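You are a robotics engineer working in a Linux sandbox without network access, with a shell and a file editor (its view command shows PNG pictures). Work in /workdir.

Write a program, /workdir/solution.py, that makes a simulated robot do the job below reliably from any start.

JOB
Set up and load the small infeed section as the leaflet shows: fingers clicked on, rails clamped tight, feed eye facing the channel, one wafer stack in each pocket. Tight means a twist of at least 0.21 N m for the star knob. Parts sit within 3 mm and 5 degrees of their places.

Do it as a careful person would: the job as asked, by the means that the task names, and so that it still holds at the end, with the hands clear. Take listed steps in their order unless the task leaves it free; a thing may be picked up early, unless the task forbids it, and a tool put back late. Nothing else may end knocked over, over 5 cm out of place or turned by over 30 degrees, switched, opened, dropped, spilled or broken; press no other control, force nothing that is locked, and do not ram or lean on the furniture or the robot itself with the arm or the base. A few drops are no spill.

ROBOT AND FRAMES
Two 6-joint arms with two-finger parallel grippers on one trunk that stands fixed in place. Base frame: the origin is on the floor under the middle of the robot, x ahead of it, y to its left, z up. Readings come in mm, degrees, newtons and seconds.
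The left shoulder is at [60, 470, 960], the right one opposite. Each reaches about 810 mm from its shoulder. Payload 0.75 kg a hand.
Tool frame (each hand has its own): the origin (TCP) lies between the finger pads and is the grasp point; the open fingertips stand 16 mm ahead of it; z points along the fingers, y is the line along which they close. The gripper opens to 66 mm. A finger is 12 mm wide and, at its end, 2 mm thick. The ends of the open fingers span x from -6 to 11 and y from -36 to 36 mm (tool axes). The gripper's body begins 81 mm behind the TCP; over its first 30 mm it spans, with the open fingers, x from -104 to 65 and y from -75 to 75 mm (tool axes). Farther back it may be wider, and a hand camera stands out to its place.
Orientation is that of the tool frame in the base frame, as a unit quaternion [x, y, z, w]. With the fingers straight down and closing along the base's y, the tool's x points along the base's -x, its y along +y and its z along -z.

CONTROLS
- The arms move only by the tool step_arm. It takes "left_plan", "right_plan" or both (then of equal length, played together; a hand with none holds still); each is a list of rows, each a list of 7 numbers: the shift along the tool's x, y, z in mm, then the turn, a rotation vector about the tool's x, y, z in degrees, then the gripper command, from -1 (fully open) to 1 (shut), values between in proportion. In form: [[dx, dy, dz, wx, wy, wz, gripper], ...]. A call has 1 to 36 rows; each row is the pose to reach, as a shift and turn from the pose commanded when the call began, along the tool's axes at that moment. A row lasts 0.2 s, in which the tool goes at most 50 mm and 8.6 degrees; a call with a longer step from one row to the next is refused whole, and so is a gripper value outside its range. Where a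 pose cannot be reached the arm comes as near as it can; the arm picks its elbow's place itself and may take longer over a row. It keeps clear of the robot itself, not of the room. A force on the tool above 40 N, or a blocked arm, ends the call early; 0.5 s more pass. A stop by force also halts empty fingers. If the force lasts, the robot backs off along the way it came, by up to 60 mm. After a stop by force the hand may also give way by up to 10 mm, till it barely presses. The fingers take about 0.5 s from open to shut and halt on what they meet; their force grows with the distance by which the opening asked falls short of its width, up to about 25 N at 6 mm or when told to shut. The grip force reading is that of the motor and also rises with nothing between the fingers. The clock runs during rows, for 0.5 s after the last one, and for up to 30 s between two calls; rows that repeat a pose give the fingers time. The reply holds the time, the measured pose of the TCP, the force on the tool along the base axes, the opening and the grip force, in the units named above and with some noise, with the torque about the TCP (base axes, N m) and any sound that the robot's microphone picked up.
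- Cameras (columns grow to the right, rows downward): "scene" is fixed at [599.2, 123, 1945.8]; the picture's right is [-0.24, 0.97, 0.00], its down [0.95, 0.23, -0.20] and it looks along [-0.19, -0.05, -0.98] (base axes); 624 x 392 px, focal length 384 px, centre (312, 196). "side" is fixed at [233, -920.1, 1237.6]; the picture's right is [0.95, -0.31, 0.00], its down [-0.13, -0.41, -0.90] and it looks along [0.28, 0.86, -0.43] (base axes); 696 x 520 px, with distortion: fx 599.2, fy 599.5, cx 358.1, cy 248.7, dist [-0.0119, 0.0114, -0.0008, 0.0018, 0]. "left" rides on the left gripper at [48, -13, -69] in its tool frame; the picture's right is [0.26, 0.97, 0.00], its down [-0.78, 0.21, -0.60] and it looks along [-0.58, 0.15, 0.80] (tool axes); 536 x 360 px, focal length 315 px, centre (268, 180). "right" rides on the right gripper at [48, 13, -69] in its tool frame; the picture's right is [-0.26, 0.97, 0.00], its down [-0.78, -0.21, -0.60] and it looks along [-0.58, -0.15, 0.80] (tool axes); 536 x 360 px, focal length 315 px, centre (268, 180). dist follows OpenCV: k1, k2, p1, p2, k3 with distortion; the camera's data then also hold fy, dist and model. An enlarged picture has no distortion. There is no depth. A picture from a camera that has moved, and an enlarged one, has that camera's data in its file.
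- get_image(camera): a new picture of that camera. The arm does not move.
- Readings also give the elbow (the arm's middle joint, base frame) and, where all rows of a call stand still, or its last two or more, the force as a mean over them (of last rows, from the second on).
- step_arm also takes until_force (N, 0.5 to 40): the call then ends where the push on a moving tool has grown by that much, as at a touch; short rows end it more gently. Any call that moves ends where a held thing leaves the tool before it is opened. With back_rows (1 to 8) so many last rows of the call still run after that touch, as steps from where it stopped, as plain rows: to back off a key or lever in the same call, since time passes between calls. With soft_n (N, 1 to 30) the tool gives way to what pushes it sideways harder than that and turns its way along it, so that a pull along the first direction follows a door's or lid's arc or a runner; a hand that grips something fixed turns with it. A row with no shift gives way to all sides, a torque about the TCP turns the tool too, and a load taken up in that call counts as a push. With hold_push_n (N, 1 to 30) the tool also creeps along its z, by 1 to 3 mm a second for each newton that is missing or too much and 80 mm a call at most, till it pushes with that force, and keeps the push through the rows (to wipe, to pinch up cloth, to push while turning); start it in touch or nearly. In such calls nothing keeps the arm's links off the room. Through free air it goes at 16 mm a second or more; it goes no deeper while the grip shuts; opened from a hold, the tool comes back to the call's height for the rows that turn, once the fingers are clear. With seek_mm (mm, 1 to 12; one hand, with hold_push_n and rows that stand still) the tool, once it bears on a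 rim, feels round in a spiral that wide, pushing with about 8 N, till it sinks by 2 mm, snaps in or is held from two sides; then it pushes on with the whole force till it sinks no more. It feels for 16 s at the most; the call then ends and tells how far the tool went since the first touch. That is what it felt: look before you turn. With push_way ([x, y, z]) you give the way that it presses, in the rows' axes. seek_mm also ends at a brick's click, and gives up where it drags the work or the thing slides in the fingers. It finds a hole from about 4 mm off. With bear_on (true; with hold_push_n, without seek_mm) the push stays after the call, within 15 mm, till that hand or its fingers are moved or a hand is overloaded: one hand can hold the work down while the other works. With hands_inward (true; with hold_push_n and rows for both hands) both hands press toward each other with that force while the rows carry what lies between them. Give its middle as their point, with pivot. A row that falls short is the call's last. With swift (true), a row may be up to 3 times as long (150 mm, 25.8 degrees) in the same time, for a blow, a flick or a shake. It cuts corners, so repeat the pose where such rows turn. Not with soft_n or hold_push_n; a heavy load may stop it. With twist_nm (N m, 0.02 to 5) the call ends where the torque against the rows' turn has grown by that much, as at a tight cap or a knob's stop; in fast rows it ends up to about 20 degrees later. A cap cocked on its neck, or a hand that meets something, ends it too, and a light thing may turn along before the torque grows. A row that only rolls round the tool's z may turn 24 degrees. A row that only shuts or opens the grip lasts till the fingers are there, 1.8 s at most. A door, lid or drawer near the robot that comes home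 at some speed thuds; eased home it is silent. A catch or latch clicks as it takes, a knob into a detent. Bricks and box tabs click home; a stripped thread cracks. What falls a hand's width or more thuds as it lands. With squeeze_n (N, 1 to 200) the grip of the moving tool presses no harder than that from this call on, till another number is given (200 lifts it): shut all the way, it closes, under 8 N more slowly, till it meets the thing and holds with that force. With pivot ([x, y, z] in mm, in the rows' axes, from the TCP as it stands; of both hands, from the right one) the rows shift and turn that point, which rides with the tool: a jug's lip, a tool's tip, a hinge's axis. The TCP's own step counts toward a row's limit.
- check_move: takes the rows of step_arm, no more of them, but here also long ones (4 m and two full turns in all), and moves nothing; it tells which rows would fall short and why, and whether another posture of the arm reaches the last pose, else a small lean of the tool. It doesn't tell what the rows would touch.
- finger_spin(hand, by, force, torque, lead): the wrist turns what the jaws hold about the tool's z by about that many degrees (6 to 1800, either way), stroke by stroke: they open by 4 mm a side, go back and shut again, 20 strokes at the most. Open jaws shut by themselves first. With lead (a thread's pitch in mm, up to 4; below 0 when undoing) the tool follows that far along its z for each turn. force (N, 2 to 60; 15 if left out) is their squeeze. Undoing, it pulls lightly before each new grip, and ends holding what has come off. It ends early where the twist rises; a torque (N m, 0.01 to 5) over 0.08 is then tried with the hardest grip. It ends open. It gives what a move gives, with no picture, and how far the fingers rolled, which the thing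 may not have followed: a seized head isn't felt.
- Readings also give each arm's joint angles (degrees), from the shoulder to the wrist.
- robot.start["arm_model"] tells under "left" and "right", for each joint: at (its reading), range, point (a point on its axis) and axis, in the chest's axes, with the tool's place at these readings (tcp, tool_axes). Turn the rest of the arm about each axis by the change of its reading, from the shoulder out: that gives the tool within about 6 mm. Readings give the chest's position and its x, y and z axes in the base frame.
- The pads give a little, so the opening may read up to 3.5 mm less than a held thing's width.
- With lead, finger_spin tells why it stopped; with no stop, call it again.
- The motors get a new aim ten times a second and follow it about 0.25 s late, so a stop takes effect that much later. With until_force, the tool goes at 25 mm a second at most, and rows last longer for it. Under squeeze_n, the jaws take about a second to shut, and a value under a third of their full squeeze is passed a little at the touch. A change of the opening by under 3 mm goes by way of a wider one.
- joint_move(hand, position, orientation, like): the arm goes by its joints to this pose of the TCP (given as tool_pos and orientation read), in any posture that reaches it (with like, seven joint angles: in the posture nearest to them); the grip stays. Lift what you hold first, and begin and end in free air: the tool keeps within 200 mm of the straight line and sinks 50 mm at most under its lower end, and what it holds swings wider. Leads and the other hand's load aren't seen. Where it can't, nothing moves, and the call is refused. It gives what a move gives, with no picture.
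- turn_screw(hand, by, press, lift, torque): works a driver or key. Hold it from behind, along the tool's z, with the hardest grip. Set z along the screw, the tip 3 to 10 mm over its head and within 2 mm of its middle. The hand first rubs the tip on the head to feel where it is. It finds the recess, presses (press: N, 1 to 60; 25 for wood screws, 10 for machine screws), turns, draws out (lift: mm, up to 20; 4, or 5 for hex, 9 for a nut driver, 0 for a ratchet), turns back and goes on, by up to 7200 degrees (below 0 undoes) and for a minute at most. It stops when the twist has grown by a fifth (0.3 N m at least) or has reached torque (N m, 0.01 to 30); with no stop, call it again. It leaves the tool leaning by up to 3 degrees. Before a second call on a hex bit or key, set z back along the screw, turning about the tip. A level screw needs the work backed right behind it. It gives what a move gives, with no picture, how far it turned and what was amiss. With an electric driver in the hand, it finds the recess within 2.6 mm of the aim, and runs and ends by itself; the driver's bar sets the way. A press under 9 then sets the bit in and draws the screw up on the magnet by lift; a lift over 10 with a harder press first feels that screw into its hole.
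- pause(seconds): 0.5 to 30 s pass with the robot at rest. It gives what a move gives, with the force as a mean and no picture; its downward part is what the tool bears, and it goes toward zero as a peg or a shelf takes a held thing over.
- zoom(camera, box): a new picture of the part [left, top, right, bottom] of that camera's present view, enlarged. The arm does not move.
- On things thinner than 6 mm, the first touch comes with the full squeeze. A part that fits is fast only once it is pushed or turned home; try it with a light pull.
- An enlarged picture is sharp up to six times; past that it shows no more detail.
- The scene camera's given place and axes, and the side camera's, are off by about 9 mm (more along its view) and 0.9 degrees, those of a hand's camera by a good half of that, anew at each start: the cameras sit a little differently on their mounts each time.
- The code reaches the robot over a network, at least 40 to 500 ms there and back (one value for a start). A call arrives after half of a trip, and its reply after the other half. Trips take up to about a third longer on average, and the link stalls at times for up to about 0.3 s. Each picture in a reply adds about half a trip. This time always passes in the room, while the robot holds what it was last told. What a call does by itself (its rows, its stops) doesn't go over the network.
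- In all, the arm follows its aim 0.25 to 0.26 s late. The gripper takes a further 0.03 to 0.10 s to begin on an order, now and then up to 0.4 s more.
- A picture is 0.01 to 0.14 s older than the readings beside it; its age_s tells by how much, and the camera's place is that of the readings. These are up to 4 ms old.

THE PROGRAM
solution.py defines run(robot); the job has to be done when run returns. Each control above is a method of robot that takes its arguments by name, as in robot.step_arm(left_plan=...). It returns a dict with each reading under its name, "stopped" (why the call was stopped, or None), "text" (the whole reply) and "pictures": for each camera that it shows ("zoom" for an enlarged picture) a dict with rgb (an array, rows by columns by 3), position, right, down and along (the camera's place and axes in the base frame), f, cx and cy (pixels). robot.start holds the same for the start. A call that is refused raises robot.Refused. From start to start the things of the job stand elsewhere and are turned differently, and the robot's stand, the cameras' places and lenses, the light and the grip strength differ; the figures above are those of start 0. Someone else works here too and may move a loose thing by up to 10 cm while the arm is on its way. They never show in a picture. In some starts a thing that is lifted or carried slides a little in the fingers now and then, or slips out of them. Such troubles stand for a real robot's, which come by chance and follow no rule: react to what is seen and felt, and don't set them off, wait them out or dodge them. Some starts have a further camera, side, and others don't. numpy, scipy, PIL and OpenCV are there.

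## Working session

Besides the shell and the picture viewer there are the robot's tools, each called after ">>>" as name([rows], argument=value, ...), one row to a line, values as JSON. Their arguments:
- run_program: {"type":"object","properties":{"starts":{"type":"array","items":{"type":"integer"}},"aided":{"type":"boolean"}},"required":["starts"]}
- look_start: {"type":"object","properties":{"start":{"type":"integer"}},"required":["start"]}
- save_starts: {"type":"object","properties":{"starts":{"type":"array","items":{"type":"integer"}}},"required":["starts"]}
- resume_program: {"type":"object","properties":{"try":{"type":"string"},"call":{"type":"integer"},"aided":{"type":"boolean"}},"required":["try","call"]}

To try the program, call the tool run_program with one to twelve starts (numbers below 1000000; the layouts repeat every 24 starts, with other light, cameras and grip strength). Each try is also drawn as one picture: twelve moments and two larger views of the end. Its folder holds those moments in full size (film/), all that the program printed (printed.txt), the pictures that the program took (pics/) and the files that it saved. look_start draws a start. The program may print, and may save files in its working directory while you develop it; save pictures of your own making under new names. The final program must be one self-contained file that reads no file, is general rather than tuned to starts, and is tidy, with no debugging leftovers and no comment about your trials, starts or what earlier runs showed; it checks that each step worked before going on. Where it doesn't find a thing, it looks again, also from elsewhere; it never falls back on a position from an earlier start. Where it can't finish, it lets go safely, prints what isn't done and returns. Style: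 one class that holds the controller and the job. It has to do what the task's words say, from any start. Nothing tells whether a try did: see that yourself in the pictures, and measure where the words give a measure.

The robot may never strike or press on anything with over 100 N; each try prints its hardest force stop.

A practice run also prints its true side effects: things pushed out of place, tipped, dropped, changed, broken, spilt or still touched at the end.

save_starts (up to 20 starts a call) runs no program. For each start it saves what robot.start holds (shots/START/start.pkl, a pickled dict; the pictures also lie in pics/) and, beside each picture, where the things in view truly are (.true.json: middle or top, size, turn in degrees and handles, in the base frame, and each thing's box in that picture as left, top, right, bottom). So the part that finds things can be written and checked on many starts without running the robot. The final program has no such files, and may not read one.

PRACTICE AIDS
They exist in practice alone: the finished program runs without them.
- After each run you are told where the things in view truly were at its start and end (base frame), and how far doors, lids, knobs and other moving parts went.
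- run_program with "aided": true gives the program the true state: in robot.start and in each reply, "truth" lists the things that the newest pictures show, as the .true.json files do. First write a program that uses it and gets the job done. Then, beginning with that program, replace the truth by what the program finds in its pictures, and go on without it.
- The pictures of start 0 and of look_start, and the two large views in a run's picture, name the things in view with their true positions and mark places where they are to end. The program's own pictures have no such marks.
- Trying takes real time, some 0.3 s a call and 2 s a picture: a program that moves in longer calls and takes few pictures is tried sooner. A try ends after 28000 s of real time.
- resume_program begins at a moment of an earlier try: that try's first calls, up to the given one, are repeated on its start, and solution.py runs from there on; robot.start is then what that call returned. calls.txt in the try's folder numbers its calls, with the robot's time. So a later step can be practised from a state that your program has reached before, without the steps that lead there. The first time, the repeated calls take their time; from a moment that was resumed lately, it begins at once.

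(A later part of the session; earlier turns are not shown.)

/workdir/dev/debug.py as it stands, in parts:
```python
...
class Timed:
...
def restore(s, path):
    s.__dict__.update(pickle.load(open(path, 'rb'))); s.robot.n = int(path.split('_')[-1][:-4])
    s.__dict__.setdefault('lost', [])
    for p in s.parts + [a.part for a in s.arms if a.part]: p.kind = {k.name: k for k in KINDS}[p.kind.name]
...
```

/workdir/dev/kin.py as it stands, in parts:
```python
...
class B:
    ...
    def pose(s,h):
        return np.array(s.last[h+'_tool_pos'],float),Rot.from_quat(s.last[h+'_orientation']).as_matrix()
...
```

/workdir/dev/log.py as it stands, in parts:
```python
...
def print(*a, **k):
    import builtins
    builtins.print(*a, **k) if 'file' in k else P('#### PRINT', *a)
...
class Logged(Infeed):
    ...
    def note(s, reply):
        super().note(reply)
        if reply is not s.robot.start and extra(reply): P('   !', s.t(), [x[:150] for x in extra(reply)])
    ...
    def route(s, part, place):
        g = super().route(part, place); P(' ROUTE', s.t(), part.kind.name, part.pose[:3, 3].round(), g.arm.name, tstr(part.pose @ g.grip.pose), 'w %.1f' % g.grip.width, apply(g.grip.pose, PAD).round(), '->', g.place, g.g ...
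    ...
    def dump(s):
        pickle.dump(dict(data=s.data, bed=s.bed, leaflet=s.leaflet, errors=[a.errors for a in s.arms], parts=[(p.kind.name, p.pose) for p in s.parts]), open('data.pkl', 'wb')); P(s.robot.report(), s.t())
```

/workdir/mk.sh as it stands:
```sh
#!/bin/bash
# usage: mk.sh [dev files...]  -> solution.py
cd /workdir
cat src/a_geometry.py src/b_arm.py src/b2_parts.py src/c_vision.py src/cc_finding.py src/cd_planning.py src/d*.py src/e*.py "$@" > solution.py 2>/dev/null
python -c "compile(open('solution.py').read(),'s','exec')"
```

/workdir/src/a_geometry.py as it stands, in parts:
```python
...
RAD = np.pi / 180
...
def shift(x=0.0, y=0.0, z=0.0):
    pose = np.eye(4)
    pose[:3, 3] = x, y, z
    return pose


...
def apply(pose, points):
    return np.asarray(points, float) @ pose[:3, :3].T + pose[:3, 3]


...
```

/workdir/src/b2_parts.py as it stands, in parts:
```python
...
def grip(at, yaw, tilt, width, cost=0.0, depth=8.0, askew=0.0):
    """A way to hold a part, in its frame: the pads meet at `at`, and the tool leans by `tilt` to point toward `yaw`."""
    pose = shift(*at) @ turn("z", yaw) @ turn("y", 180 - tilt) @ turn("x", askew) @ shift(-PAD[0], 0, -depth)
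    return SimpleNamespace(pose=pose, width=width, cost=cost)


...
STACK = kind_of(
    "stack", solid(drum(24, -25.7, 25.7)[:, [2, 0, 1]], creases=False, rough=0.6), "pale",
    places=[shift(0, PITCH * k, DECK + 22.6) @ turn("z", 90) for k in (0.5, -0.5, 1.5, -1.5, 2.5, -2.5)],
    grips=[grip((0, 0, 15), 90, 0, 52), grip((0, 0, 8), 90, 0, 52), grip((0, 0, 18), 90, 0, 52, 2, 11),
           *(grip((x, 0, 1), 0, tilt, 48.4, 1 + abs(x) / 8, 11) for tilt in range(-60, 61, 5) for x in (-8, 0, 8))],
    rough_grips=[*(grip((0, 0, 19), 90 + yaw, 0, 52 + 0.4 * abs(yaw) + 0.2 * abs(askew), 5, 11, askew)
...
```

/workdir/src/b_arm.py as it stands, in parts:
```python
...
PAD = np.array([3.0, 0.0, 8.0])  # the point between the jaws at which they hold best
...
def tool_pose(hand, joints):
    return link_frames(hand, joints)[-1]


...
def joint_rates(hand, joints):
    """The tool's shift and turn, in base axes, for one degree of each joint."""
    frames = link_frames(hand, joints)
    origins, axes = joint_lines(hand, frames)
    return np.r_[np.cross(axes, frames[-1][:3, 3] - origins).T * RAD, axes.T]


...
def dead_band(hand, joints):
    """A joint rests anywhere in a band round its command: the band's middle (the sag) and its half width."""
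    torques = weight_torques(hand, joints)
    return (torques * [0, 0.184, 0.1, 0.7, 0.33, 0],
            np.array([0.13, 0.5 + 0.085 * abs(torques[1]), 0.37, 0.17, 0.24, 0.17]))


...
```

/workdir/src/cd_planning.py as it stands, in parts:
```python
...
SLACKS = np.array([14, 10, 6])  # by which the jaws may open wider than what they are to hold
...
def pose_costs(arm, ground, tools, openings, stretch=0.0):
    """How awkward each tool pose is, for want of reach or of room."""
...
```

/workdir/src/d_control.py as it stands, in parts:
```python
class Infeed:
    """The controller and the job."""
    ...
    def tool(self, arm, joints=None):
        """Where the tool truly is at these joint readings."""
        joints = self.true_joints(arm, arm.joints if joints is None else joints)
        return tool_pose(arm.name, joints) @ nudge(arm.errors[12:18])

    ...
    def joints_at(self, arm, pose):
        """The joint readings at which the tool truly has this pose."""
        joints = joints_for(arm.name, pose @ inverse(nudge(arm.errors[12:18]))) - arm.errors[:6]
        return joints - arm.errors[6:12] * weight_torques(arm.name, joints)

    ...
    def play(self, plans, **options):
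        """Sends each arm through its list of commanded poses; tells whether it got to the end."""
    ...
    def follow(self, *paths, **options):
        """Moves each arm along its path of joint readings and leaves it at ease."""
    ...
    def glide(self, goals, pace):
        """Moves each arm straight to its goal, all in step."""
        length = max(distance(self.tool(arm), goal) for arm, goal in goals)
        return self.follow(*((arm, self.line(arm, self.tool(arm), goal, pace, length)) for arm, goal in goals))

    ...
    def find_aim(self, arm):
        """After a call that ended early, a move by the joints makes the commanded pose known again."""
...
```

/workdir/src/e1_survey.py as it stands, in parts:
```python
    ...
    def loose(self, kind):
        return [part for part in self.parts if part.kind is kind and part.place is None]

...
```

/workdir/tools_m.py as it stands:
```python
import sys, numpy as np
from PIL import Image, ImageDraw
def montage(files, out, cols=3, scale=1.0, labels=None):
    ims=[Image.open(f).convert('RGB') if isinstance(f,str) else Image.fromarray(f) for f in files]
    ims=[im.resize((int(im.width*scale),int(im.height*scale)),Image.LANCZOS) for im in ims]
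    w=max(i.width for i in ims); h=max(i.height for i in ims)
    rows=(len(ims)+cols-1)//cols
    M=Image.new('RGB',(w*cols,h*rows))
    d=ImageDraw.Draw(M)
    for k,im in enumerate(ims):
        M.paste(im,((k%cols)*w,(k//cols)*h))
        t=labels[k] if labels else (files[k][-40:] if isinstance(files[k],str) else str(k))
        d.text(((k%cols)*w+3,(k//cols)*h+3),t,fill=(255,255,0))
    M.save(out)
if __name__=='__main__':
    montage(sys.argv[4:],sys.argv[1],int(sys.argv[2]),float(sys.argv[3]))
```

```bash
cd /workdir && cat dev/load.py; sed -n 1,25p dev/t27.py | cut -c1-220; ls runs/023_start7 | grep -v jpg
```

```text
import pickle,time,sys,glob,os
for f in sorted(glob.glob('/workdir/src/a*.py'))+['/workdir/src/b_arm.py','/workdir/src/b2_parts.py']+sorted(glob.glob('/workdir/src/c*.py')): exec(compile(open(f).read(),f,'exec'))
exec(compile(''.join(open(f).read() for f in sorted(glob.glob('/workdir/src/[de]*.py'))),'cls','exec'))
sys.path[:0]=['/workdir','/workdir/dev']
from tools_m import montage
exec(open('/workdir/dev/debug.py').read().replace("open('out.txt', 'w')","sys.stdout"))
def unslim(d):
    v=view_of(d); v.pose=d['pose']; v.covered=np.unpackbits(d['covered'])[:v.covered.size].reshape(v.covered.shape).copy(); v.arm=None; return v
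exec(open('/workdir/dev/load.py').read())
L=pickle.load(open('tmp/layouts.pkl','rb'))
def layout(st):
    s=Infeed(SimpleNamespace(start=pickle.load(open(f'shots/0/start.pkl','rb'))))
    mk=lambda k,T: SimpleNamespace(kind=k,pose=T,place=None,fallen=False,seen=True,votes=np.zeros(4),trouble=0,tight=False)
    if isinstance(st,str) and not st.isdigit():
        s.robot=SimpleNamespace(n=0); restore(s,min(glob.glob(f'runs/{st}/cp_*.pkl'),key=lambda f:int(f.split('_')[-1][:-4]))); return s
    st=int(st); s.bed=L[st][0]
    s.leaflet=placed(LEAFLET_STAND,s.bed@shift(207 if s.bed[0,3]>590 else 262,0,134))
    for t in L[st][1]:
        k=[k for k in KINDS if k.name in t['name']][0]; s.parts.append(mk(k,shift(*t['centre'][:2],TABLE)@turn('z',t['yaw'])@k.rests[0]))
    for y in (0,50,-50,100,-100,150,-150):
        lf=placed(s.leaflet,shift(y=y))
        if not any(clashes(p,placed(lf,shift(-15,dy,30))) for p in s.parts for dy in(-30,30)): s.leaflet=lf; break
    rng=np.random.default_rng(st)
    for k in (KNOB,KNOB,KNOB,EYE):
        while True:
            p=np.array([rng.uniform(380,700),s.bed[1,3]+rng.uniform(300,520),TABLE])
            if all(np.linalg.norm(p-q.pose[:3,3])>60 for q in s.parts): break
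        s.parts.append(mk(k,shift(*p)@turn('z',rng.uniform(0,360))@k.rests[0]))
    s.front=min(p.pose[0,3] for p in s.parts)
    return s
def tiltof(T): return round(angle_between(T[:3,2],-UP))
if __name__=='__main__':
  for st in sys.argv[1:]:
calls.txt
cp_297.pkl
cp_464.pkl
data.pkl
film
film.png
out.txt
pics
printed.txt
solution.py
```

```bash
cd /workdir && cat > dev/t29.py <<'E'
exec(open('/workdir/dev/load.py').read())
def from_cp(p):
    s=Infeed(SimpleNamespace(start=pickle.load(open('/workdir/shots/0/start.pkl','rb')))); s.robot=SimpleNamespace(n=0); restore(s,p); return s
if __name__=='__main__':
    s=from_cp('runs/021_start1/cp_422.pkl')
    part=min(s.loose(STACK),key=lambda p:np.linalg.norm(p.pose[:2,3]-[498,-342])); g=s.route(part,1); T=g.goal@g.grip.pose
    print(apply(g.grip.pose,PAD),g.costs,T)
    for dz in (0,2):
        for dy in (0,1): print(dz,dy,pose_costs(g.arm,s.ground,np.array([shift(0,dy,dz)@T]*3),52+SLACKS))
E
python dev/t29.py
```

```text
[-0. -0. 21.] (np.float64(1.0023148256271501), np.float64(5.149318833990611)) [[  0.99   0.     0.1  500.02]
 [  0.    -1.    -0.   -57.83]
 [  0.1    0.    -0.99 837.44]
 [  0.     0.     0.     1.  ]]
0 0 [4.16 4.15 4.15]
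0 1 [4.22 4.22 3.81]
2 0 [2.2 2.2 2.2]
2 1 [2.27 2.27 2.27]
```

```bash
cd /workdir && ls runs/021_start1/film; python - <<'E'
import cv2,numpy as np
a=cv2.imread('/workdir/runs/021_start1/v097_stack_pl.jpg'); b=cv2.imread('/workdir/runs/021_start1/v091_stack_pl.jpg');c=cv2.imread('/workdir/runs/021_start1/v041_finger_pl.jpg');d=cv2.imread('/workdir/runs/021_start1/v036_finger_pl.jpg')
cv2.imwrite('/workdir/tmp/m1.png',np.vstack([np.hstack([a,b]),np.hstack([c,d])]))
E
```

```text
00_0s.png
01_34s.png
02_78s.png
03_125s.png
04_191s.png
05_277s.png
06_343s.png
07_475s.png
08_664s.png
09_825s.png
10_963s.png
11_1112s.png
```

View /workdir/tmp/m1.png

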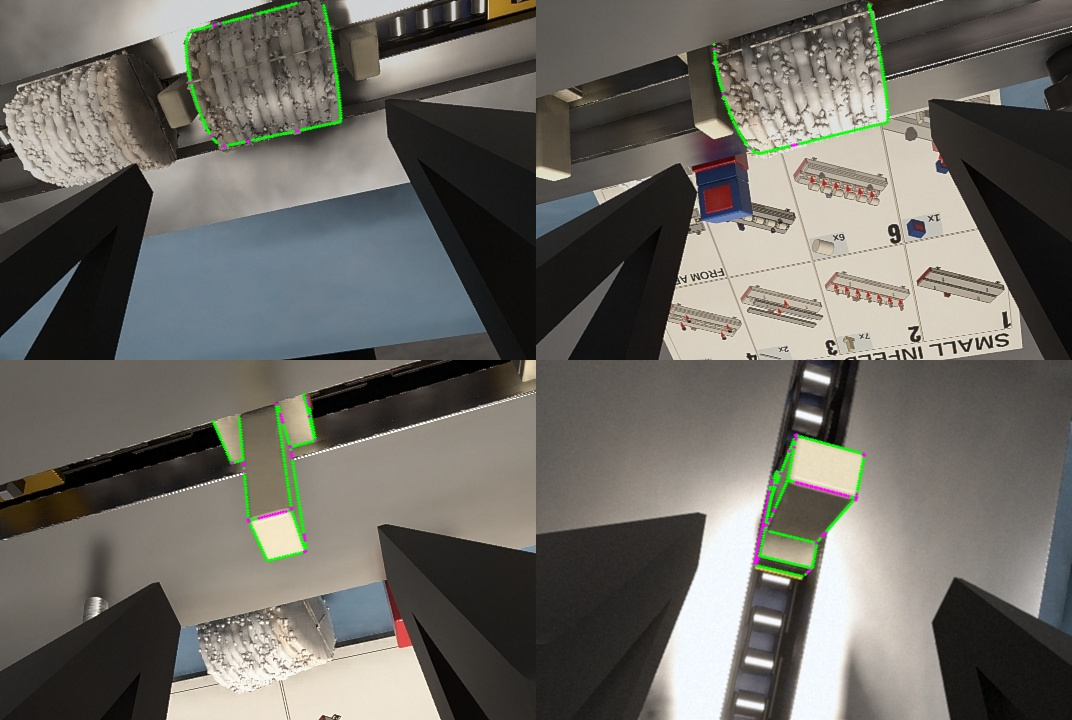

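```bash
cd /workdir && cat > dev/x2.py <<'E'
def run(robot):
    s = Infeed(Timed(robot)); log = []
    def rec(tag, goals):
        for a, g in goals: log.append(dict(tag=tag, hand=a.name, goal=g, want=s.joints_at(a, g), q=a.joints.copy(), aim=a.aim.copy(), reply={k: v for k, v in s.reply.items() if k != 'pictures'}))
    for q3 in (40, 30, 25, 21):
        q = np.array([-10., 80 - 0.6 * q3 - 1, q3, 0, 62, 0])
        s.follow(*((a, list(np.linspace(a.joints, q, 14 if q3 == 40 else 4)[1:])) for a in s.arms))
        T = [s.tool(a, q) for a in s.arms]
        for d in ((0, 0, 20), (0, 0, 10), (0, 0, 0), (-1, 0, 0), (0, 0, 3), (0, 0, 0), (0, 0, -3), (-2, 0, -3), (0, 0, -3), (0, 0, 10), (0, 0, 0)):
            goals = [(a, shift(*d) @ t) for a, t in zip(s.arms, T)]
            s.glide(goals, 4); rec((q3, d, 0), goals)
            s.play([(a, [a.aim] * 4) for a in s.arms]); rec((q3, d, 1), goals)
    pickle.dump(log, open('log.pkl', 'wb'))
E
./mk.sh dev/debug.py dev/x2.py
```

```text
(no output)
```

>>> run_program(starts=[1])

```text
start 1: the program ran to its end; ended at 215 s after 92 calls; force stops 0; side effects: none; picture: runs/024_start1/film.png
truly, at the start (base frame, mm): short guide rail middle [301.0, -14.0, 749.0], turned -91.0 degrees; short guide rail middle [370.0, -16.0, 749.0], turned -90.0 degrees; small wafer stack middle [306.0, -524.0, 764.0], turned 66.0 degrees; small wafer stack middle [496.0, -342.0, 764.0], turned 104.0 degrees; small wafer stack middle [633.0, -380.0, 764.0], turned 158.0 degrees; small wafer stack middle [633.0, -135.0, 764.0], turned -68.0 degrees; small wafer stack middle [411.0, -540.0, 764.0], turned 174.0 degrees; small wafer stack middle [390.0, -396.0, 764.0], turned -9.0 degrees; pusher finger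 middle [672.0, 379.0, 764.0], turned -78.0 degrees; pusher finger middle [609.0, 334.0, 764.0], turned 101.0 degrees; pusher finger middle [508.0, 286.0, 764.0], turned 22.0 degrees; pusher finger middle [579.0, 380.0, 764.0], turned -4.0 degrees; pusher finger middle [317.0, 399.0, 764.0], turned 8.0 degrees; pusher finger middle [369.0, 392.0, 764.0], turned -72.0 degrees; pusher finger middle [448.0, 393.0, 764.0], turned 75.0 degrees; star knob middle [492.0, 331.0, 753.0], turned -83.0 degrees
truly, at the end (base frame, mm): short guide rail middle [301.0, -14.0, 749.0], turned -91.0 degrees; short guide rail middle [370.0, -16.0, 749.0], turned -90.0 degrees; small wafer stack middle [306.0, -524.0, 764.0], turned 66.0 degrees; small wafer stack middle [496.0, -342.0, 764.0], turned 104.0 degrees; small wafer stack middle [633.0, -380.0, 764.0], turned 158.0 degrees; small wafer stack middle [633.0, -135.0, 764.0], turned -68.0 degrees; small wafer stack middle [411.0, -540.0, 764.0], turned 174.0 degrees; small wafer stack middle [390.0, -396.0, 764.0], turned -9.0 degrees; pusher finger middle [672.0, 379.0, 764.0], turned -78.0 degrees; pusher finger middle [609.0, 334.0, 764.0], turned 101.0 degrees; pusher finger middle [508.0, 286.0, 764.0], turned 22.0 degrees; pusher finger middle [579.0, 380.0, 764.0], turned -4.0 degrees; pusher finger middle [317.0, 399.0, 764.0], turned 8.0 degrees; pusher finger middle [369.0, 392.0, 764.0], turned -72.0 degrees; pusher finger middle [448.0, 393.0, 764.0], turned 75.0 degrees; star knob middle [492.0, 331.0, 753.0], turned -83.0 degrees
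```

```bash
cd /workdir && cat > dev/t30.py <<'E'
exec(open('/workdir/dev/load.py').read())
log=pickle.load(open(sorted(glob.glob('runs/*/log.pkl'))[-1],'rb'))
for h in sys.argv[1:]:
    L=[l for l in log if l['hand']==h]
    for a,b in zip(L[::2],L[1::2]):
        e=lambda l:(tool_pose(h,l['q'])-l['goal'])[:3,3].round(1)
        print(h[0],a['tag'][:2],e(a),e(b),'dq',(a['q']-a['want'])[[1,2,4]],(b['q']-b['want'])[[1,2,4]],'read-q',(np.delete(b['reply'][h+'_joint angles'],2)-b['q'])[[1,2]],a['reply'][h+'_force'][::2],b['reply'][h+'_force'][::2],'allow' in a['reply']['text'] or '')
E
python dev/t30.py right
```

```text
r (40, (0, 0, 20)) [0.9 1.1 7.7] [1.2 1.2 8.2] dq [-0.94  0.59 -0.52] [-0.94  0.5  -0.5 ] read-q [0.01 0.01] [-13.1, -3.1] [-10.7, -2.8] True
r (40, (0, 0, 10)) [1.  3.  4.7] [1.2 2.4 5.5] dq [-0.66  0.55 -0.48] [-0.68  0.46 -0.45] read-q [-0.03 -0.01] [-13.0, -5.3] [-10.2, -3.9] True
r (40, (0, 0, 0)) [1.7 2.4 6.4] [1.7 2.4 6.6] dq [-0.68  0.3  -0.41] [-0.69  0.3  -0.41] read-q [-0.01  0.  ] [7.6, -1.5] [5.7, -1.4] True
r (40, (-1, 0, 0)) [-0.2  2.9  1.2] [-0.1  2.8  2.3] dq [-0.33  0.41 -0.1 ] [-0.41  0.38 -0.05] read-q [-0.02 -0.01] [-7.4, -5.1] [-6.2, -4.1] True
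r (40, (0, 0, 3)) [1.6 2.8 9.9] [1.7 2.5 9.1] dq [-0.68 -0.4   0.41] [-0.65 -0.29  0.22] read-q [-0.05 -0.03] [-17.2, -4.1] [18.3, 2.9] True
r (40, (0, 0, 0)) [1.3 2.7 4.7] [1.5 2.5 5.1] dq [-0.53  0.29 -0.34] [-0.57  0.31 -0.41] read-q [-0.03 -0.01] [2.2, -1.2] [2.6, -1.0] True
r (40, (0, 0, -3)) [1.1 2.2 2.8] [1.2 2.3 3.1] dq [-0.29  0.14 -0.23] [-0.31  0.12 -0.23] read-q [0.   0.01] [12.2, -0.4] [11.8, -1.0] True
r (40, (-2, 0, -3)) [2.  3.6 5.4] [1.9 3.6 5.5] dq [-0.36 -0.19 -0.03] [-0.39 -0.13 -0.06] read-q [0.02 0.04] [6.1, -0.8] [8.6, -0.6] True
r (40, (0, 0, -3)) [1.8 2.7 8. ] [1.9 2.7 8.5] dq [-0.56 -0.27  0.15] [-0.59 -0.29  0.15] read-q [-0.02  0.02] [-16.1, -3.5] [-12.7, -3.9] True
r (40, (0, 0, 10)) [0.9 3.2 2.3] [1.2 3.  2.5] dq [-0.17 -0.06  0.02] [-0.22  0.04 -0.15] read-q [0.01 0.01] [9.3, -1.9] [21.6, 1.0] True
r (40, (0, 0, 0)) [1.4 2.4 4.2] [1.2 2.2 3.2] dq [-0.51  0.35 -0.45] [-0.51  0.55 -0.64] read-q [0.01 0.05] [20.8, 0.3] [20.7, 0.4] True
r (30, (0, 0, 20)) [-0.4  2.4  0.1] [-0.4  2.4  1.1] dq [-0.79  1.58 -0.88] [-0.87  1.57 -0.84] read-q [0.04 0.01] [11.0, -1.6] [-4.8, -4.9] True
r (30, (0, 0, 10)) [1.2 2.  1.7] [ 0.9  2.  -0. ] dq [ 0.02 -0.29  0.  ] [-0.02  0.11 -0.28] read-q [ 0.03 -0.01] [21.5, -0.3] [24.4, -0.7] True
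r (30, (0, 0, 0)) [-0.2  2.7 -3.5] [-0.1  2.7 -2.3] dq [-0.07  0.77 -0.55] [-0.14  0.7  -0.48] read-q [0.04 0.  ] [-4.8, -5.7] [-4.5, -5.1] True
r (30, (-1, 0, 0)) [0.3 2.9 3.1] [0.1 2.8 2.8] dq [-0.84  1.2  -0.76] [-0.86  1.28 -0.78] read-q [0.02 0.02] [24.4, 0.3] [22.8, 0.5] True
r (30, (0, 0, 3)) [ 1.6  2.  11.4] [ 1.6  1.9 11.4] dq [-0.97  0.02  0.04] [-0.97  0.02  0.04] read-q [-0.01  0.01] [-9.1, -2.0] [4.6, 0.6] True
r (30, (0, 0, 0)) [2.8 1.8 7.7] [2.8 1.7 8.7] dq [-0.29 -0.61 -0.01] [-0.3  -0.77  0.12] read-q [0.   0.07] [-5.4, -1.7] [-14.6, -3.7] True
r (30, (0, 0, -3)) [-0.6  2.4 -4. ] [-0.3  2.1 -3.2] dq [-0.15  1.   -0.66] [-0.19  0.96 -0.69] read-q [0.05 0.04] [7.2, -4.4] [7.8, -2.7] True
r (30, (-2, 0, -3)) [1.2 2.4 6.7] [1.4 2.5 7.4] dq [-0.95  0.82 -0.64] [-0.94  0.69 -0.57] read-q [-0.03  0.02] [-14.5, -3.7] [-10.3, -3.1] True
r (30, (0, 0, -3)) [1.8 3.1 9.9] [ 1.8  3.  10. ] dq [-0.99  0.33 -0.25] [-0.99  0.33 -0.25] read-q [-0.04 -0.03] [2.8, 0.9] [2.4, -1.0] True
r (30, (0, 0, 10)) [1.6 3.4 7.1] [1.7 3.3 7.3] dq [-0.68  0.2  -0.21] [-0.64  0.09 -0.16] read-q [-0.05  0.01] [-14.3, -3.5] [-10.6, -2.3] True
r (30, (0, 0, 0)) [ 0.2  3.2 -0.9] [ 0.2  3.2 -0.5] dq [-0.27  0.72 -0.49] [-0.33  0.78 -0.51] read-q [0.03 0.02] [15.3, -1.4] [13.3, -2.1] True
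r (25, (0, 0, 20)) [-0.1  2.2 -4.1] [-0.7  2.3 -7.7] dq [ 0.04  0.62 -0.38] [-0.04  1.41 -0.81] read-q [-0.01  0.02] [19.5, -3.2] [23.2, -3.3] True
r (25, (0, 0, 10)) [ 1.9  2.7 16. ] [ 1.9  2.6 15.5] dq [-1.97  1.35 -0.85] [-1.98  1.46 -0.93] read-q [-0.04 -0.02] [9.5, 2.2] [9.0, 1.9] True
r (25, (0, 0, 0)) [-0.   2.7 -0.4] [-0.7  2.7 -2.2] dq [-0.92  1.98 -1.31] [-1.    2.42 -1.47] read-q [-0.   -0.02] [25.2, -0.3] [24.8, -0.6] True
r (25, (-1, 0, 0)) [0.9 2.7 2.7] [0.9 2.6 3.3] dq [-0.28  0.12 -0.1 ] [-0.32  0.13 -0.11] read-q [-0.04  0.01] [-0.2, -4.0] [1.1, -3.3] True
r (25, (0, 0, 3)) [-0.1  3.  -2.1] [-0.7  2.9 -4.2] dq [-0.67  1.76 -1.15] [-0.76  2.28 -1.43] read-q [0.   0.01] [24.8, -1.9] [27.4, -0.7] True
r (25, (0, 0, 0)) [ 3.4  3.3 15.2] [ 3.4  3.3 14.7] dq [-0.72 -1.02  0.39] [-0.73 -0.92  0.3 ] read-q [0.03 0.02] [11.2, 1.8] [9.9, 2.6] True
r (25, (0, 0, -3)) [1.9 3.3 4.9] [1.8 2.9 4.4] dq [-0.63  0.56 -0.65] [-0.63  0.66 -0.74] read-q [-0.04  0.01] [20.5, -0.4] [20.1, -0.3] True
r (25, (-2, 0, -3)) [ 2.5  2.1 11.4] [ 3.3  2.  14. ] dq [-1.    0.18 -0.37] [-0.98 -0.25 -0.22] read-q [-0.04  0.02] [-19.1, -2.7] [-18.5, -1.9] True
r (25, (0, 0, -3)) [1.3 2.1 7.1] [1.1 2.1 7.2] dq [-0.99  0.85 -0.61] [-1.04  0.95 -0.64] read-q [-0.03  0.02] [11.9, -0.2] [10.9, 0.8] True
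r (25, (0, 0, 10)) [ 2.7  2.3 19.7] [ 2.9  2.2 19.7] dq [-1.38 -0.47  0.23] [-1.33 -0.58  0.25] read-q [0.01 0.02] [-22.3, -1.6] [-18.8, -0.7] True
r (25, (0, 0, 0)) [-0.1  2.5  1. ] [-0.3  2.6  2.2] dq [-0.91  1.69 -1.  ] [-0.93  1.48 -0.71] read-q [0.03 0.02] [-8.3, -4.0] [21.8, 0.8] True
r (21, (0, 0, 20)) [-1.9  1.8  9.1] [-1.9  1.7  9.1] dq [-2.8   4.09 -2.18] [-2.81  4.1  -2.17] read-q [ 0.   -0.01] [0.1, -1.3] [4.2, -1.3] True
r (21, (0, 0, 10)) [ 1.7  2.1 12.4] [ 2.1  1.9 15.1] dq [-0.42 -1.2   0.64] [-0.39 -1.68  0.86] read-q [-0.05 -0.03] [-9.9, -0.3] [-8.8, 0.4] True
r (21, (0, 0, 0)) [-1.   2.8 -2.1] [-0.9  2.7 -1.6] dq [-1.27  2.92 -1.59] [-1.31  2.91 -1.58] read-q [ 0.01 -0.01] [15.2, -3.2] [12.0, -3.0] True
r (21, (-1, 0, 0)) [ 0.1  3.  -1.1] [ 0.1  3.1 -0.5] dq [-0.36  0.93 -0.55] [-0.41  0.93 -0.53] read-q [-0.01  0.  ] [13.5, -3.2] [7.3, -3.5] True
r (21, (0, 0, 3)) [ 2.3  2.6 14.2] [ 1.9  2.5 12.7] dq [-0.82 -0.68  0.38] [-0.86 -0.36  0.24] read-q [-0.02 -0.01] [9.4, 1.1] [9.1, 2.2] True
r (21, (0, 0, 0)) [-0.8  3.7 -6.1] [-0.7  3.2 -4.7] dq [-0.6   2.27 -1.35] [-0.69  2.21 -1.3 ] read-q [-0.01 -0.01] [-3.7, -6.5] [-2.3, -6.3] True
r (21, (0, 0, -3)) [ 3.7  2.9 12.2] [ 3.2  3.  10.4] dq [-0.02 -1.87  0.66] [ 0.05 -1.73  0.68] read-q [-0.02  0.  ] [-14.2, -2.0] [11.1, 0.6] True
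r (21, (-2, 0, -3)) [ 1.8  2.5 11.9] [ 1.3  2.5 10.4] dq [-1.35  0.8  -0.52] [-1.36  1.03 -0.57] read-q [ 0.02 -0.  ] [14.0, 1.4] [-2.8, -1.0] True
r (21, (0, 0, -3)) [1.2 2.8 4.8] [1.1 2.8 4.8] dq [-0.88  1.05 -0.74] [-0.89  1.06 -0.72] read-q [0.02 0.02] [17.0, -1.1] [13.9, -1.3] True
r (21, (0, 0, 10)) [-0.   3.1 -4.8] [-0.4  2.9 -5.7] dq [-0.68  2.27 -1.53] [-0.77  2.57 -1.66] read-q [0.03 0.02] [22.2, -2.0] [21.8, -1.8] True
r (21, (0, 0, 0)) [-0.7  1.7 -9.2] [-0.7  1.5 -8.4] dq [ 0.02  1.6  -1.21] [-0.19  1.88 -1.34] read-q [-0.01  0.02] [26.8, -3.1] [26.3, -3.5] True
```

```bash
cd /workdir && python - <<'E'
import pickle
log=pickle.load(open('/workdir/runs/024_start1/log.pkl','rb'))
print(log[40]['reply']['text'])
E
cat > dev/x2.py <<'E'
def run(robot):
    s = Infeed(Timed(robot)); log = []
    def rec(tag, goals):
        for a, g in goals: log.append(dict(tag=tag, hand=a.name, goal=g, want=s.joints_at(a, g), q=a.joints.copy(), aim=a.aim.copy(), reply={k: v for k, v in s.reply.items() if k != 'pictures'}))
    for a in s.arms: s.find_aim(a)
    for q3 in (60, 40, 30, 23):
        q = np.array([-10., 80 - 0.6 * q3 - 1, q3, 0, 55, 0])
        s.follow(*((a, list(np.linspace(a.joints, q, 14 if q3 == 60 else 4)[1:])) for a in s.arms))
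        T = [s.tool(a, q) for a in s.arms]
        for d in ((0, 0, 20), (0, 0, 10), (0, 0, 0), (-1, 0, 0), (0, 0, 3), (0, 0, 0), (0, 0, -3), (0, 0, 10)):
            goals = [(a, shift(*d) @ t) for a, t in zip(s.arms, T)]
            s.glide(goals, 4); rec((q3, d, 0), goals)
            s.play([(a, [a.aim] * 4) for a in s.arms]); rec((q3, d, 1), goals)
        for k in range(4): s.play([(a, [a.aim] * 3) for a in s.arms]); rec((q3, 'hold', 1), goals)
        for k in range(2): s.note(s.robot.pause(seconds=1)); rec((q3, 'pause', 1), goals)
    pickle.dump(log, open('log.pkl', 'wb'))
E
./mk.sh dev/debug.py dev/x2.py
```

```text
time_s: 52.9
left_tool_pos: [708.4, 583.2, 881.6]
left_orientation: [-0.087, 0.975, 0.015, 0.204]
left_force: [-17.3, -3.1, -5.0]
left_torque: [0.04, -0.27, -0.02]
left_opening: 66.0
left_gripper_force: 0.1
left_joint angles: [-10.0, 54.7, 0.0, 39.2, 0.3, 62.6, 0.1]
left_elbow: [334.9, 517.9, 1085.2]
right_tool_pos: [708.3, -581.6, 877.5]
right_orientation: [0.089, 0.975, -0.006, 0.205]
right_force: [20.8, -4.2, 0.3]
right_torque: [0.06, 0.4, 0.0]
right_opening: 66.0
right_gripper_force: 0.0
right_joint angles: [-10.2, 54.5, 0.0, 40.4, 1.4, 61.6, -0.2]
right_elbow: [334.0, -519.2, 1086.1]
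left joints allow a turn about the tool's z of: [170.0, -170.0]
right joints allow a turn about the tool's z of: [170.0, -170.0]
chest position: [0.0, 0.1, 960.1]
chest axes: [[1.0, 0.0, 0.0], [0.0, 1.0, 0.0], [0.0, 0.0, 1.0]]
```

>>> run_program(starts=[1], aided=true)

```text
start 1: the program ran to its end; ended at 191 s after 94 calls; force stops 0; side effects: none; picture: runs/025_start1/film.png
truly, at the start (base frame, mm): short guide rail middle [301.0, -14.0, 749.0], turned -91.0 degrees; short guide rail middle [370.0, -16.0, 749.0], turned -90.0 degrees; small wafer stack middle [306.0, -524.0, 764.0], turned 66.0 degrees; small wafer stack middle [496.0, -342.0, 764.0], turned 104.0 degrees; small wafer stack middle [633.0, -380.0, 764.0], turned 158.0 degrees; small wafer stack middle [633.0, -135.0, 764.0], turned -68.0 degrees; small wafer stack middle [411.0, -540.0, 764.0], turned 174.0 degrees; small wafer stack middle [390.0, -396.0, 764.0], turned -9.0 degrees; pusher finger middle [672.0, 379.0, 764.0], turned -78.0 degrees; pusher finger middle [609.0, 334.0, 764.0], turned 101.0 degrees; pusher finger middle [508.0, 286.0, 764.0], turned 22.0 degrees; pusher finger middle [579.0, 380.0, 764.0], turned -4.0 degrees; pusher finger middle [317.0, 399.0, 764.0], turned 8.0 degrees; pusher finger middle [369.0, 392.0, 764.0], turned -72.0 degrees; pusher finger middle [448.0, 393.0, 764.0], turned 75.0 degrees; star knob middle [492.0, 331.0, 753.0], turned -83.0 degrees
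truly, at the end (base frame, mm): short guide rail middle [301.0, -14.0, 749.0], turned -91.0 degrees; short guide rail middle [370.0, -16.0, 749.0], turned -90.0 degrees; small wafer stack middle [306.0, -524.0, 764.0], turned 66.0 degrees; small wafer stack middle [496.0, -342.0, 764.0], turned 104.0 degrees; small wafer stack middle [633.0, -380.0, 764.0], turned 158.0 degrees; small wafer stack middle [633.0, -135.0, 764.0], turned -68.0 degrees; small wafer stack middle [411.0, -540.0, 764.0], turned 174.0 degrees; small wafer stack middle [390.0, -396.0, 764.0], turned -9.0 degrees; pusher finger middle [672.0, 379.0, 764.0], turned -78.0 degrees; pusher finger middle [609.0, 334.0, 764.0], turned 101.0 degrees; pusher finger middle [508.0, 286.0, 764.0], turned 22.0 degrees; pusher finger middle [579.0, 380.0, 764.0], turned -4.0 degrees; pusher finger middle [317.0, 399.0, 764.0], turned 8.0 degrees; pusher finger middle [369.0, 392.0, 764.0], turned -72.0 degrees; pusher finger middle [448.0, 393.0, 764.0], turned 75.0 degrees; star knob middle [492.0, 331.0, 753.0], turned -83.0 degrees
```

```bash
cd /workdir && sed -i "s/,'read-q',(np.delete(b\['reply'\]\[h+'_joint angles'\],2)-b\['q'\])\[\[1,2\]\]//; s/,'allow' in a\['reply'\]\['text'\] or ''//" dev/t30.py; python dev/t30.py right
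```

```text
r (60, (0, 0, 20)) [ 0.4 -0.4  2.5] [ 0.5 -0.4  2.8] dq [-0.1  -0.27  0.23] [-0.11 -0.29  0.22] [-5.7, -2.7] [-6.0, -1.9]
r (60, (0, 0, 10)) [ 0.6 -0.1  0.4] [ 0.8 -0.1  0.7] dq [-0.03  0.05 -0.24] [-0.03 -0.01 -0.21] [-3.5, -1.6] [-3.0, -2.1]
r (60, (0, 0, 0)) [ 0.4 -0.2  0.3] [ 0.4 -0.1  0.6] dq [-0.05  0.07 -0.2 ] [-0.08  0.08 -0.22] [4.0, -0.7] [3.9, 0.0]
r (60, (-1, 0, 0)) [ 0.  -0.1  0.4] [ 0.3 -0.1  0.9] dq [-0.05  0.03 -0.03] [-0.05 -0.05 -0.02] [-4.7, -3.4] [-8.6, -2.9]
r (60, (0, 0, 3)) [-0.4 -0.   0.5] [-0.5  0.1  0.5] dq [-0.1   0.08  0.04] [-0.13  0.14  0.01] [3.7, -1.4] [9.5, -0.1]
r (60, (0, 0, 0)) [-0.1 -0.1  0.7] [ 0.1 -0.2  1.1] dq [-0.03 -0.11  0.2 ] [-0.02 -0.19  0.22] [-5.6, -1.9] [-5.2, -2.4]
r (60, (0, 0, -3)) [ 0.3 -0.1 -0.4] [ 0.6 -0.3  0.1] dq [ 0.1  -0.12  0.01] [ 0.1  -0.19  0.04] [-6.2, -3.0] [-6.7, -2.4]
r (60, (0, 0, 10)) [ 0.4 -0.2 -0.6] [ 0.4 -0.3 -0.4] dq [ 0.16 -0.17  0.04] [ 0.14 -0.18  0.05] [3.2, -1.5] [3.9, -0.4]
r (60, 'hold') [ 0.4 -0.3 -0.2] [ 0.1 -0.4 -0. ] dq [ 0.12 -0.18  0.05] [ 0.06 -0.12  0.09] [4.2, -1.6] [3.9, -1.2]
r (60, 'hold') [ 0.2 -0.4  0.1] [ 0.2 -0.4  0.4] dq [ 0.06 -0.13  0.08] [ 0.04 -0.14  0.08] [3.8, -2.1] [-1.3, -0.6]
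r (60, 'pause') [ 0.4 -0.2  0.7] [ 0.5 -0.2  0.9] dq [ 0.03 -0.16  0.06] [ 0.01 -0.18  0.06] [-0.7, -2.4] [-0.1, -1.8]
r (40, (0, 0, 20)) [-0.3 -0.4  2.2] [-0.2 -0.4  2.7] dq [-0.09 -0.27  0.4 ] [-0.09 -0.35  0.43] [-16.3, -4.4] [-13.1, -4.2]
r (40, (0, 0, 10)) [-0.6  0.2  1.3] [-0.3  0.3  2.2] dq [-0.25  0.23  0.05] [-0.23  0.04  0.15] [-14.2, -4.5] [-12.9, -3.6]
r (40, (0, 0, 0)) [ 1.1  0.5 -1.6] [ 1.1  0.4 -1.9] dq [ 0.34 -0.31 -0.13] [ 0.32 -0.21 -0.22] [19.1, 1.3] [18.7, 1.3]
r (40, (-1, 0, 0)) [-0.1 -0.   1.3] [ 0.1 -0.1  2.2] dq [-0.1  -0.05  0.12] [-0.1  -0.22  0.26] [-13.9, -2.9] [-12.4, -3.9]
r (40, (0, 0, 3)) [ 0.8 -0.3  1.3] [ 0.8 -0.2  1.5] dq [ 0.33 -0.9   0.61] [ 0.31 -0.9   0.62] [-0.4, -2.2] [-2.6, -1.5]
r (40, (0, 0, 0)) [-0.2  0.2 -4.4] [-0.4  0.3 -5. ] dq [ 0.17  0.48 -0.55] [ 0.12  0.7  -0.71] [24.3, 0.6] [23.1, 0.4]
r (40, (0, 0, -3)) [ 0.8 -0.1  2.5] [ 1.  -0.1  2.9] dq [-0.02 -0.37  0.18] [-0.03 -0.4   0.16] [-11.8, -3.5] [-8.2, -2.0]
r (40, (0, 0, 10)) [ 0.5 -0.  -1. ] [ 0.3 -0.1 -1.3] dq [ 0.11  0.   -0.21] [ 0.08  0.12 -0.28] [21.3, 1.7] [19.4, 1.4]
r (40, 'hold') [ 0.2 -0.1 -1.3] [ 0.2 -0.1 -1.2] dq [ 0.06  0.16 -0.28] [ 0.02  0.21 -0.31] [17.6, 1.0] [15.3, -0.5]
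r (40, 'hold') [-0.2 -0.1 -2.6] [-0.3 -0.  -2.7] dq [ 0.01  0.46 -0.45] [-0.01  0.53 -0.47] [21.3, 1.6] [19.2, 1.4]
r (40, 'pause') [-0.5 -0.1 -2.6] [-0.4 -0.1 -2.5] dq [-0.07  0.62 -0.5 ] [-0.09  0.65 -0.56] [17.1, 0.2] [14.9, 0.2]
r (30, (0, 0, 20)) [1.4 0.1 3.8] [1.4 0.1 3.9] dq [ 0.52 -1.65  0.83] [ 0.55 -1.72  0.86] [1.8, -0.6] [2.1, -0.9]
r (30, (0, 0, 10)) [0.8 0.2 5.6] [1.  0.5 6.7] dq [ 0.1  -1.18  0.82] [ 0.09 -1.35  0.94] [-17.2, -3.1] [-3.7, -1.7]
r (30, (0, 0, 0)) [-0.3  0.8 -1.8] [ 0.1  0.7 -0.8] dq [-0.1   0.49 -0.31] [-0.11  0.38 -0.32] [-12.0, -4.2] [-10.3, -3.5]
r (30, (-1, 0, 0)) [-0.9  1.  -8.3] [-0.9  0.7 -6.7] dq [ 0.23  0.97 -0.78] [ 0.21  0.74 -0.54] [12.6, -1.9] [-6.9, -3.7]
r (30, (0, 0, 3)) [ -2.1   0.8 -13.5] [ -2.3   0.9 -14.1] dq [ 0.51  1.22 -0.76] [ 0.37  1.61 -1.04] [30.5, -2.5] [15.7, -4.2]
r (30, (0, 0, 0)) [ 0.2 -0.3 -2.8] [ 0.1 -0.2 -3. ] dq [ 0.04  0.49 -0.63] [ 0.02  0.57 -0.65] [24.9, 0.3] [22.7, 0.3]
r (30, (0, 0, -3)) [ 1.2 -0.2  5.7] [ 0.7 -0.1  4.7] dq [-0.07 -0.78  0.43] [-0.1  -0.59  0.42] [-19.5, -2.7] [15.3, 1.1]
r (30, (0, 0, 10)) [-0.6  0.8 -6.5] [-0.6  0.6 -6.4] dq [ 0.62 -0.21  0.17] [ 0.57 -0.11  0.1 ] [26.7, 1.4] [23.9, -1.0]
r (30, 'hold') [-0.7  0.6 -6.2] [-0.6  0.6 -6. ] dq [ 0.51 -0.02  0.07] [ 0.5  -0.04  0.05] [21.1, -0.4] [20.7, -0.5]
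r (30, 'hold') [-0.6  0.5 -5.7] [-0.6  0.5 -5.5] dq [ 0.47 -0.01  0.05] [ 0.4   0.08 -0.03] [18.1, -1.2] [16.2, -0.8]
r (30, 'pause') [-0.6  0.6 -5.1] [-0.5  0.5 -4.7] dq [ 0.35  0.12 -0.01] [ 0.33  0.1  -0.02] [14.9, 0.4] [13.6, -0.8]
r (23, (0, 0, 20)) [-0.6  0.2  1.4] [-0.7  0.2 -0.9] dq [-0.26  0.29 -0.21] [-0.26  0.69 -0.52] [12.2, 0.6] [12.6, 0.6]
r (23, (0, 0, 10)) [ 0.2  0.1 -0.9] [ 0.4  0.1 -0.1] dq [-0.03  0.24 -0.26] [-0.02  0.11 -0.22] [-10.1, -2.7] [-8.3, -3.0]
r (23, (0, 0, 0)) [ 0.  -0.  -0.4] [-0.1 -0.2 -1.7] dq [-0.34  0.81 -0.62] [-0.37  1.1  -0.82] [11.6, -0.3] [18.0, 0.0]
r (23, (-1, 0, 0)) [-1.3 -0.1 -8.4] [-1.3 -0.  -8. ] dq [-0.01  1.44 -0.97] [-0.07  1.5  -0.98] [26.5, -0.1] [-4.2, -3.9]
r (23, (0, 0, 3)) [0.8 0.3 4.2] [0.9 0.1 6. ] dq [ 0.24 -1.2   0.71] [ 0.26 -1.53  0.93] [-11.7, -0.9] [-5.0, -1.1]
r (23, (0, 0, 0)) [-1.2  0.6 -5.6] [-1.3  0.7 -5.4] dq [-0.66  2.29 -1.43] [-0.71  2.37 -1.44] [25.5, -0.6] [18.1, -1.2]
r (23, (0, 0, -3)) [1.7 0.1 6.8] [1.3 0.3 4.9] dq [ 0.78 -2.71  1.54] [ 0.73 -2.31  1.37] [8.7, 1.1] [12.0, 1.2]
r (23, (0, 0, 10)) [ 2.1 -0.1 14.1] [ 2.1 -0.2 14. ] dq [-0.51 -1.17  0.41] [-0.5  -1.17  0.4 ] [-10.8, 0.3] [-8.6, 1.2]
r (23, 'hold') [ 2.1 -0.3 13.8] [ 2.1 -0.3 13.7] dq [-0.47 -1.2   0.4 ] [-0.46 -1.2   0.4 ] [-7.3, 1.0] [-6.1, 0.7]
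r (23, 'hold') [ 2.1 -0.3 13.6] [ 2.1 -0.3 13.5] dq [-0.46 -1.19  0.42] [-0.42 -1.26  0.44] [-6.4, 2.5] [-5.6, 1.3]
r (23, 'pause') [ 2.1 -0.4 13.3] [ 2.  -0.6 12.9] dq [-0.4  -1.25  0.43] [-0.35 -1.31  0.48] [-4.8, 1.6] [-4.1, 0.9]
```

```bash
cd /workdir
cat > dev/x3.py <<'E'
def run(robot):
    s = Infeed(Timed(robot)); log = []
    def go(tag, q, rows=7, jm=False):
        if jm:
            for a in s.arms:
                aim = a.aim = tool_pose(a.name, q); s.note(s.robot.joint_move(hand=a.name, position=aim[:3, 3].tolist(), like=np.insert(q, 2, 0).tolist(), orientation=Rotation.from_matrix(aim[:3, :3]).as_quat().tolist()))
            s.note(s.robot.pause(seconds=1))
        else: s.play([(a, [tool_pose(a.name, q)] * rows) for a in s.arms])
        for a in s.arms: log.append(dict(tag=tag, hand=a.name, cmd=q.copy(), q=a.joints.copy(), reply={k: v for k, v in s.reply.items() if k != 'pictures'}))
    for a in s.arms: s.find_aim(a)
    q = np.array([-10., 60, 28, 0, 55, 0]); E = np.eye(6)
    s.follow(*((a, list(np.linspace(a.joints, q, 14)[1:])) for a in s.arms))
    for jm in (False, True):
        go('start', q, jm=jm)
        for d in (0, 1, 2, 3, 4, 3, 2, 1, 0, -1, -2, -1, 0): go('elbow', q + d * E[2], jm=jm)
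        for d in (1.2, 0, -1.2, 0, 2.4, 0, -2.4, 0): go('shoulder', q + d * E[1], jm=jm)
        if jm: break
        for d in (1, 2, 3, 4, 3, 2, 1, 0, -1, -2, -1, 0): go('null', q + d * (E[2] - E[1] / 2 - E[4] / 2))
        for d in (.5, 0, .5, 0, .1, 0, 2, 0): go('waist', q + d * E[0])
        for d in (1, 0, 3, 0): go('roll', q + d * E[5])
    pickle.dump(log, open('log.pkl', 'wb'))
E
./mk.sh dev/debug.py dev/x3.py
cat > dev/t31.py <<'E'
exec(open('/workdir/dev/load.py').read())
log=pickle.load(open(sorted(glob.glob('runs/*/log.pkl'))[-1],'rb'))
def tau(l):
    h=l['hand']; J=joint_rates(h,l['q']); return np.array(l['reply'][h+'_force'])@J[:3]/RAD/1000+np.array(l['reply'][h+'_torque'])@J[3:]
for a,b in zip(log[::2],log[1::2]):
    print('%-8s'%a['tag'],(a['cmd']-log[0]['cmd'])[[0,1,2,5]],*['| dq %s F %s tau %s'%((l['q']-l['cmd']-dead_band(l['hand'],l['q'])[0])[[1,2,4]],l['reply'][l['hand']+'_force'][::2],tau(l)[[1,2,4]].round(1)) for l in (a,b)])
E
```

```text
(no output)
```

>>> run_program(starts=[1], aided=true)

```text
start 1: the program ran to its end; ended at 213 s after 115 calls; force stops 0; side effects: none; picture: runs/026_start1/film.png
truly, at the start (base frame, mm): short guide rail middle [301.0, -14.0, 749.0], turned -91.0 degrees; short guide rail middle [370.0, -16.0, 749.0], turned -90.0 degrees; small wafer stack middle [306.0, -524.0, 764.0], turned 66.0 degrees; small wafer stack middle [496.0, -342.0, 764.0], turned 104.0 degrees; small wafer stack middle [633.0, -380.0, 764.0], turned 158.0 degrees; small wafer stack middle [633.0, -135.0, 764.0], turned -68.0 degrees; small wafer stack middle [411.0, -540.0, 764.0], turned 174.0 degrees; small wafer stack middle [390.0, -396.0, 764.0], turned -9.0 degrees; pusher finger middle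 [672.0, 379.0, 764.0], turned -78.0 degrees; pusher finger middle [609.0, 334.0, 764.0], turned 101.0 degrees; pusher finger middle [508.0, 286.0, 764.0], turned 22.0 degrees; pusher finger middle [579.0, 380.0, 764.0], turned -4.0 degrees; pusher finger middle [317.0, 399.0, 764.0], turned 8.0 degrees; pusher finger middle [369.0, 392.0, 764.0], turned -72.0 degrees; pusher finger middle [448.0, 393.0, 764.0], turned 75.0 degrees; star knob middle [492.0, 331.0, 753.0], turned -83.0 degrees
truly, at the end (base frame, mm): short guide rail middle [301.0, -14.0, 749.0], turned -91.0 degrees; short guide rail middle [370.0, -16.0, 749.0], turned -90.0 degrees; small wafer stack middle [306.0, -524.0, 764.0], turned 66.0 degrees; small wafer stack middle [496.0, -342.0, 764.0], turned 104.0 degrees; small wafer stack middle [633.0, -380.0, 764.0], turned 158.0 degrees; small wafer stack middle [633.0, -135.0, 764.0], turned -68.0 degrees; small wafer stack middle [411.0, -540.0, 764.0], turned 174.0 degrees; small wafer stack middle [390.0, -396.0, 764.0], turned -9.0 degrees; pusher finger middle [672.0, 379.0, 764.0], turned -78.0 degrees; pusher finger middle [609.0, 334.0, 764.0], turned 101.0 degrees; pusher finger middle [508.0, 286.0, 764.0], turned 22.0 degrees; pusher finger middle [579.0, 380.0, 764.0], turned -4.0 degrees; pusher finger middle [317.0, 399.0, 764.0], turned 8.0 degrees; pusher finger middle [369.0, 392.0, 764.0], turned -72.0 degrees; pusher finger middle [448.0, 393.0, 764.0], turned 75.0 degrees; star knob middle [492.0, 331.0, 753.0], turned -83.0 degrees
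```

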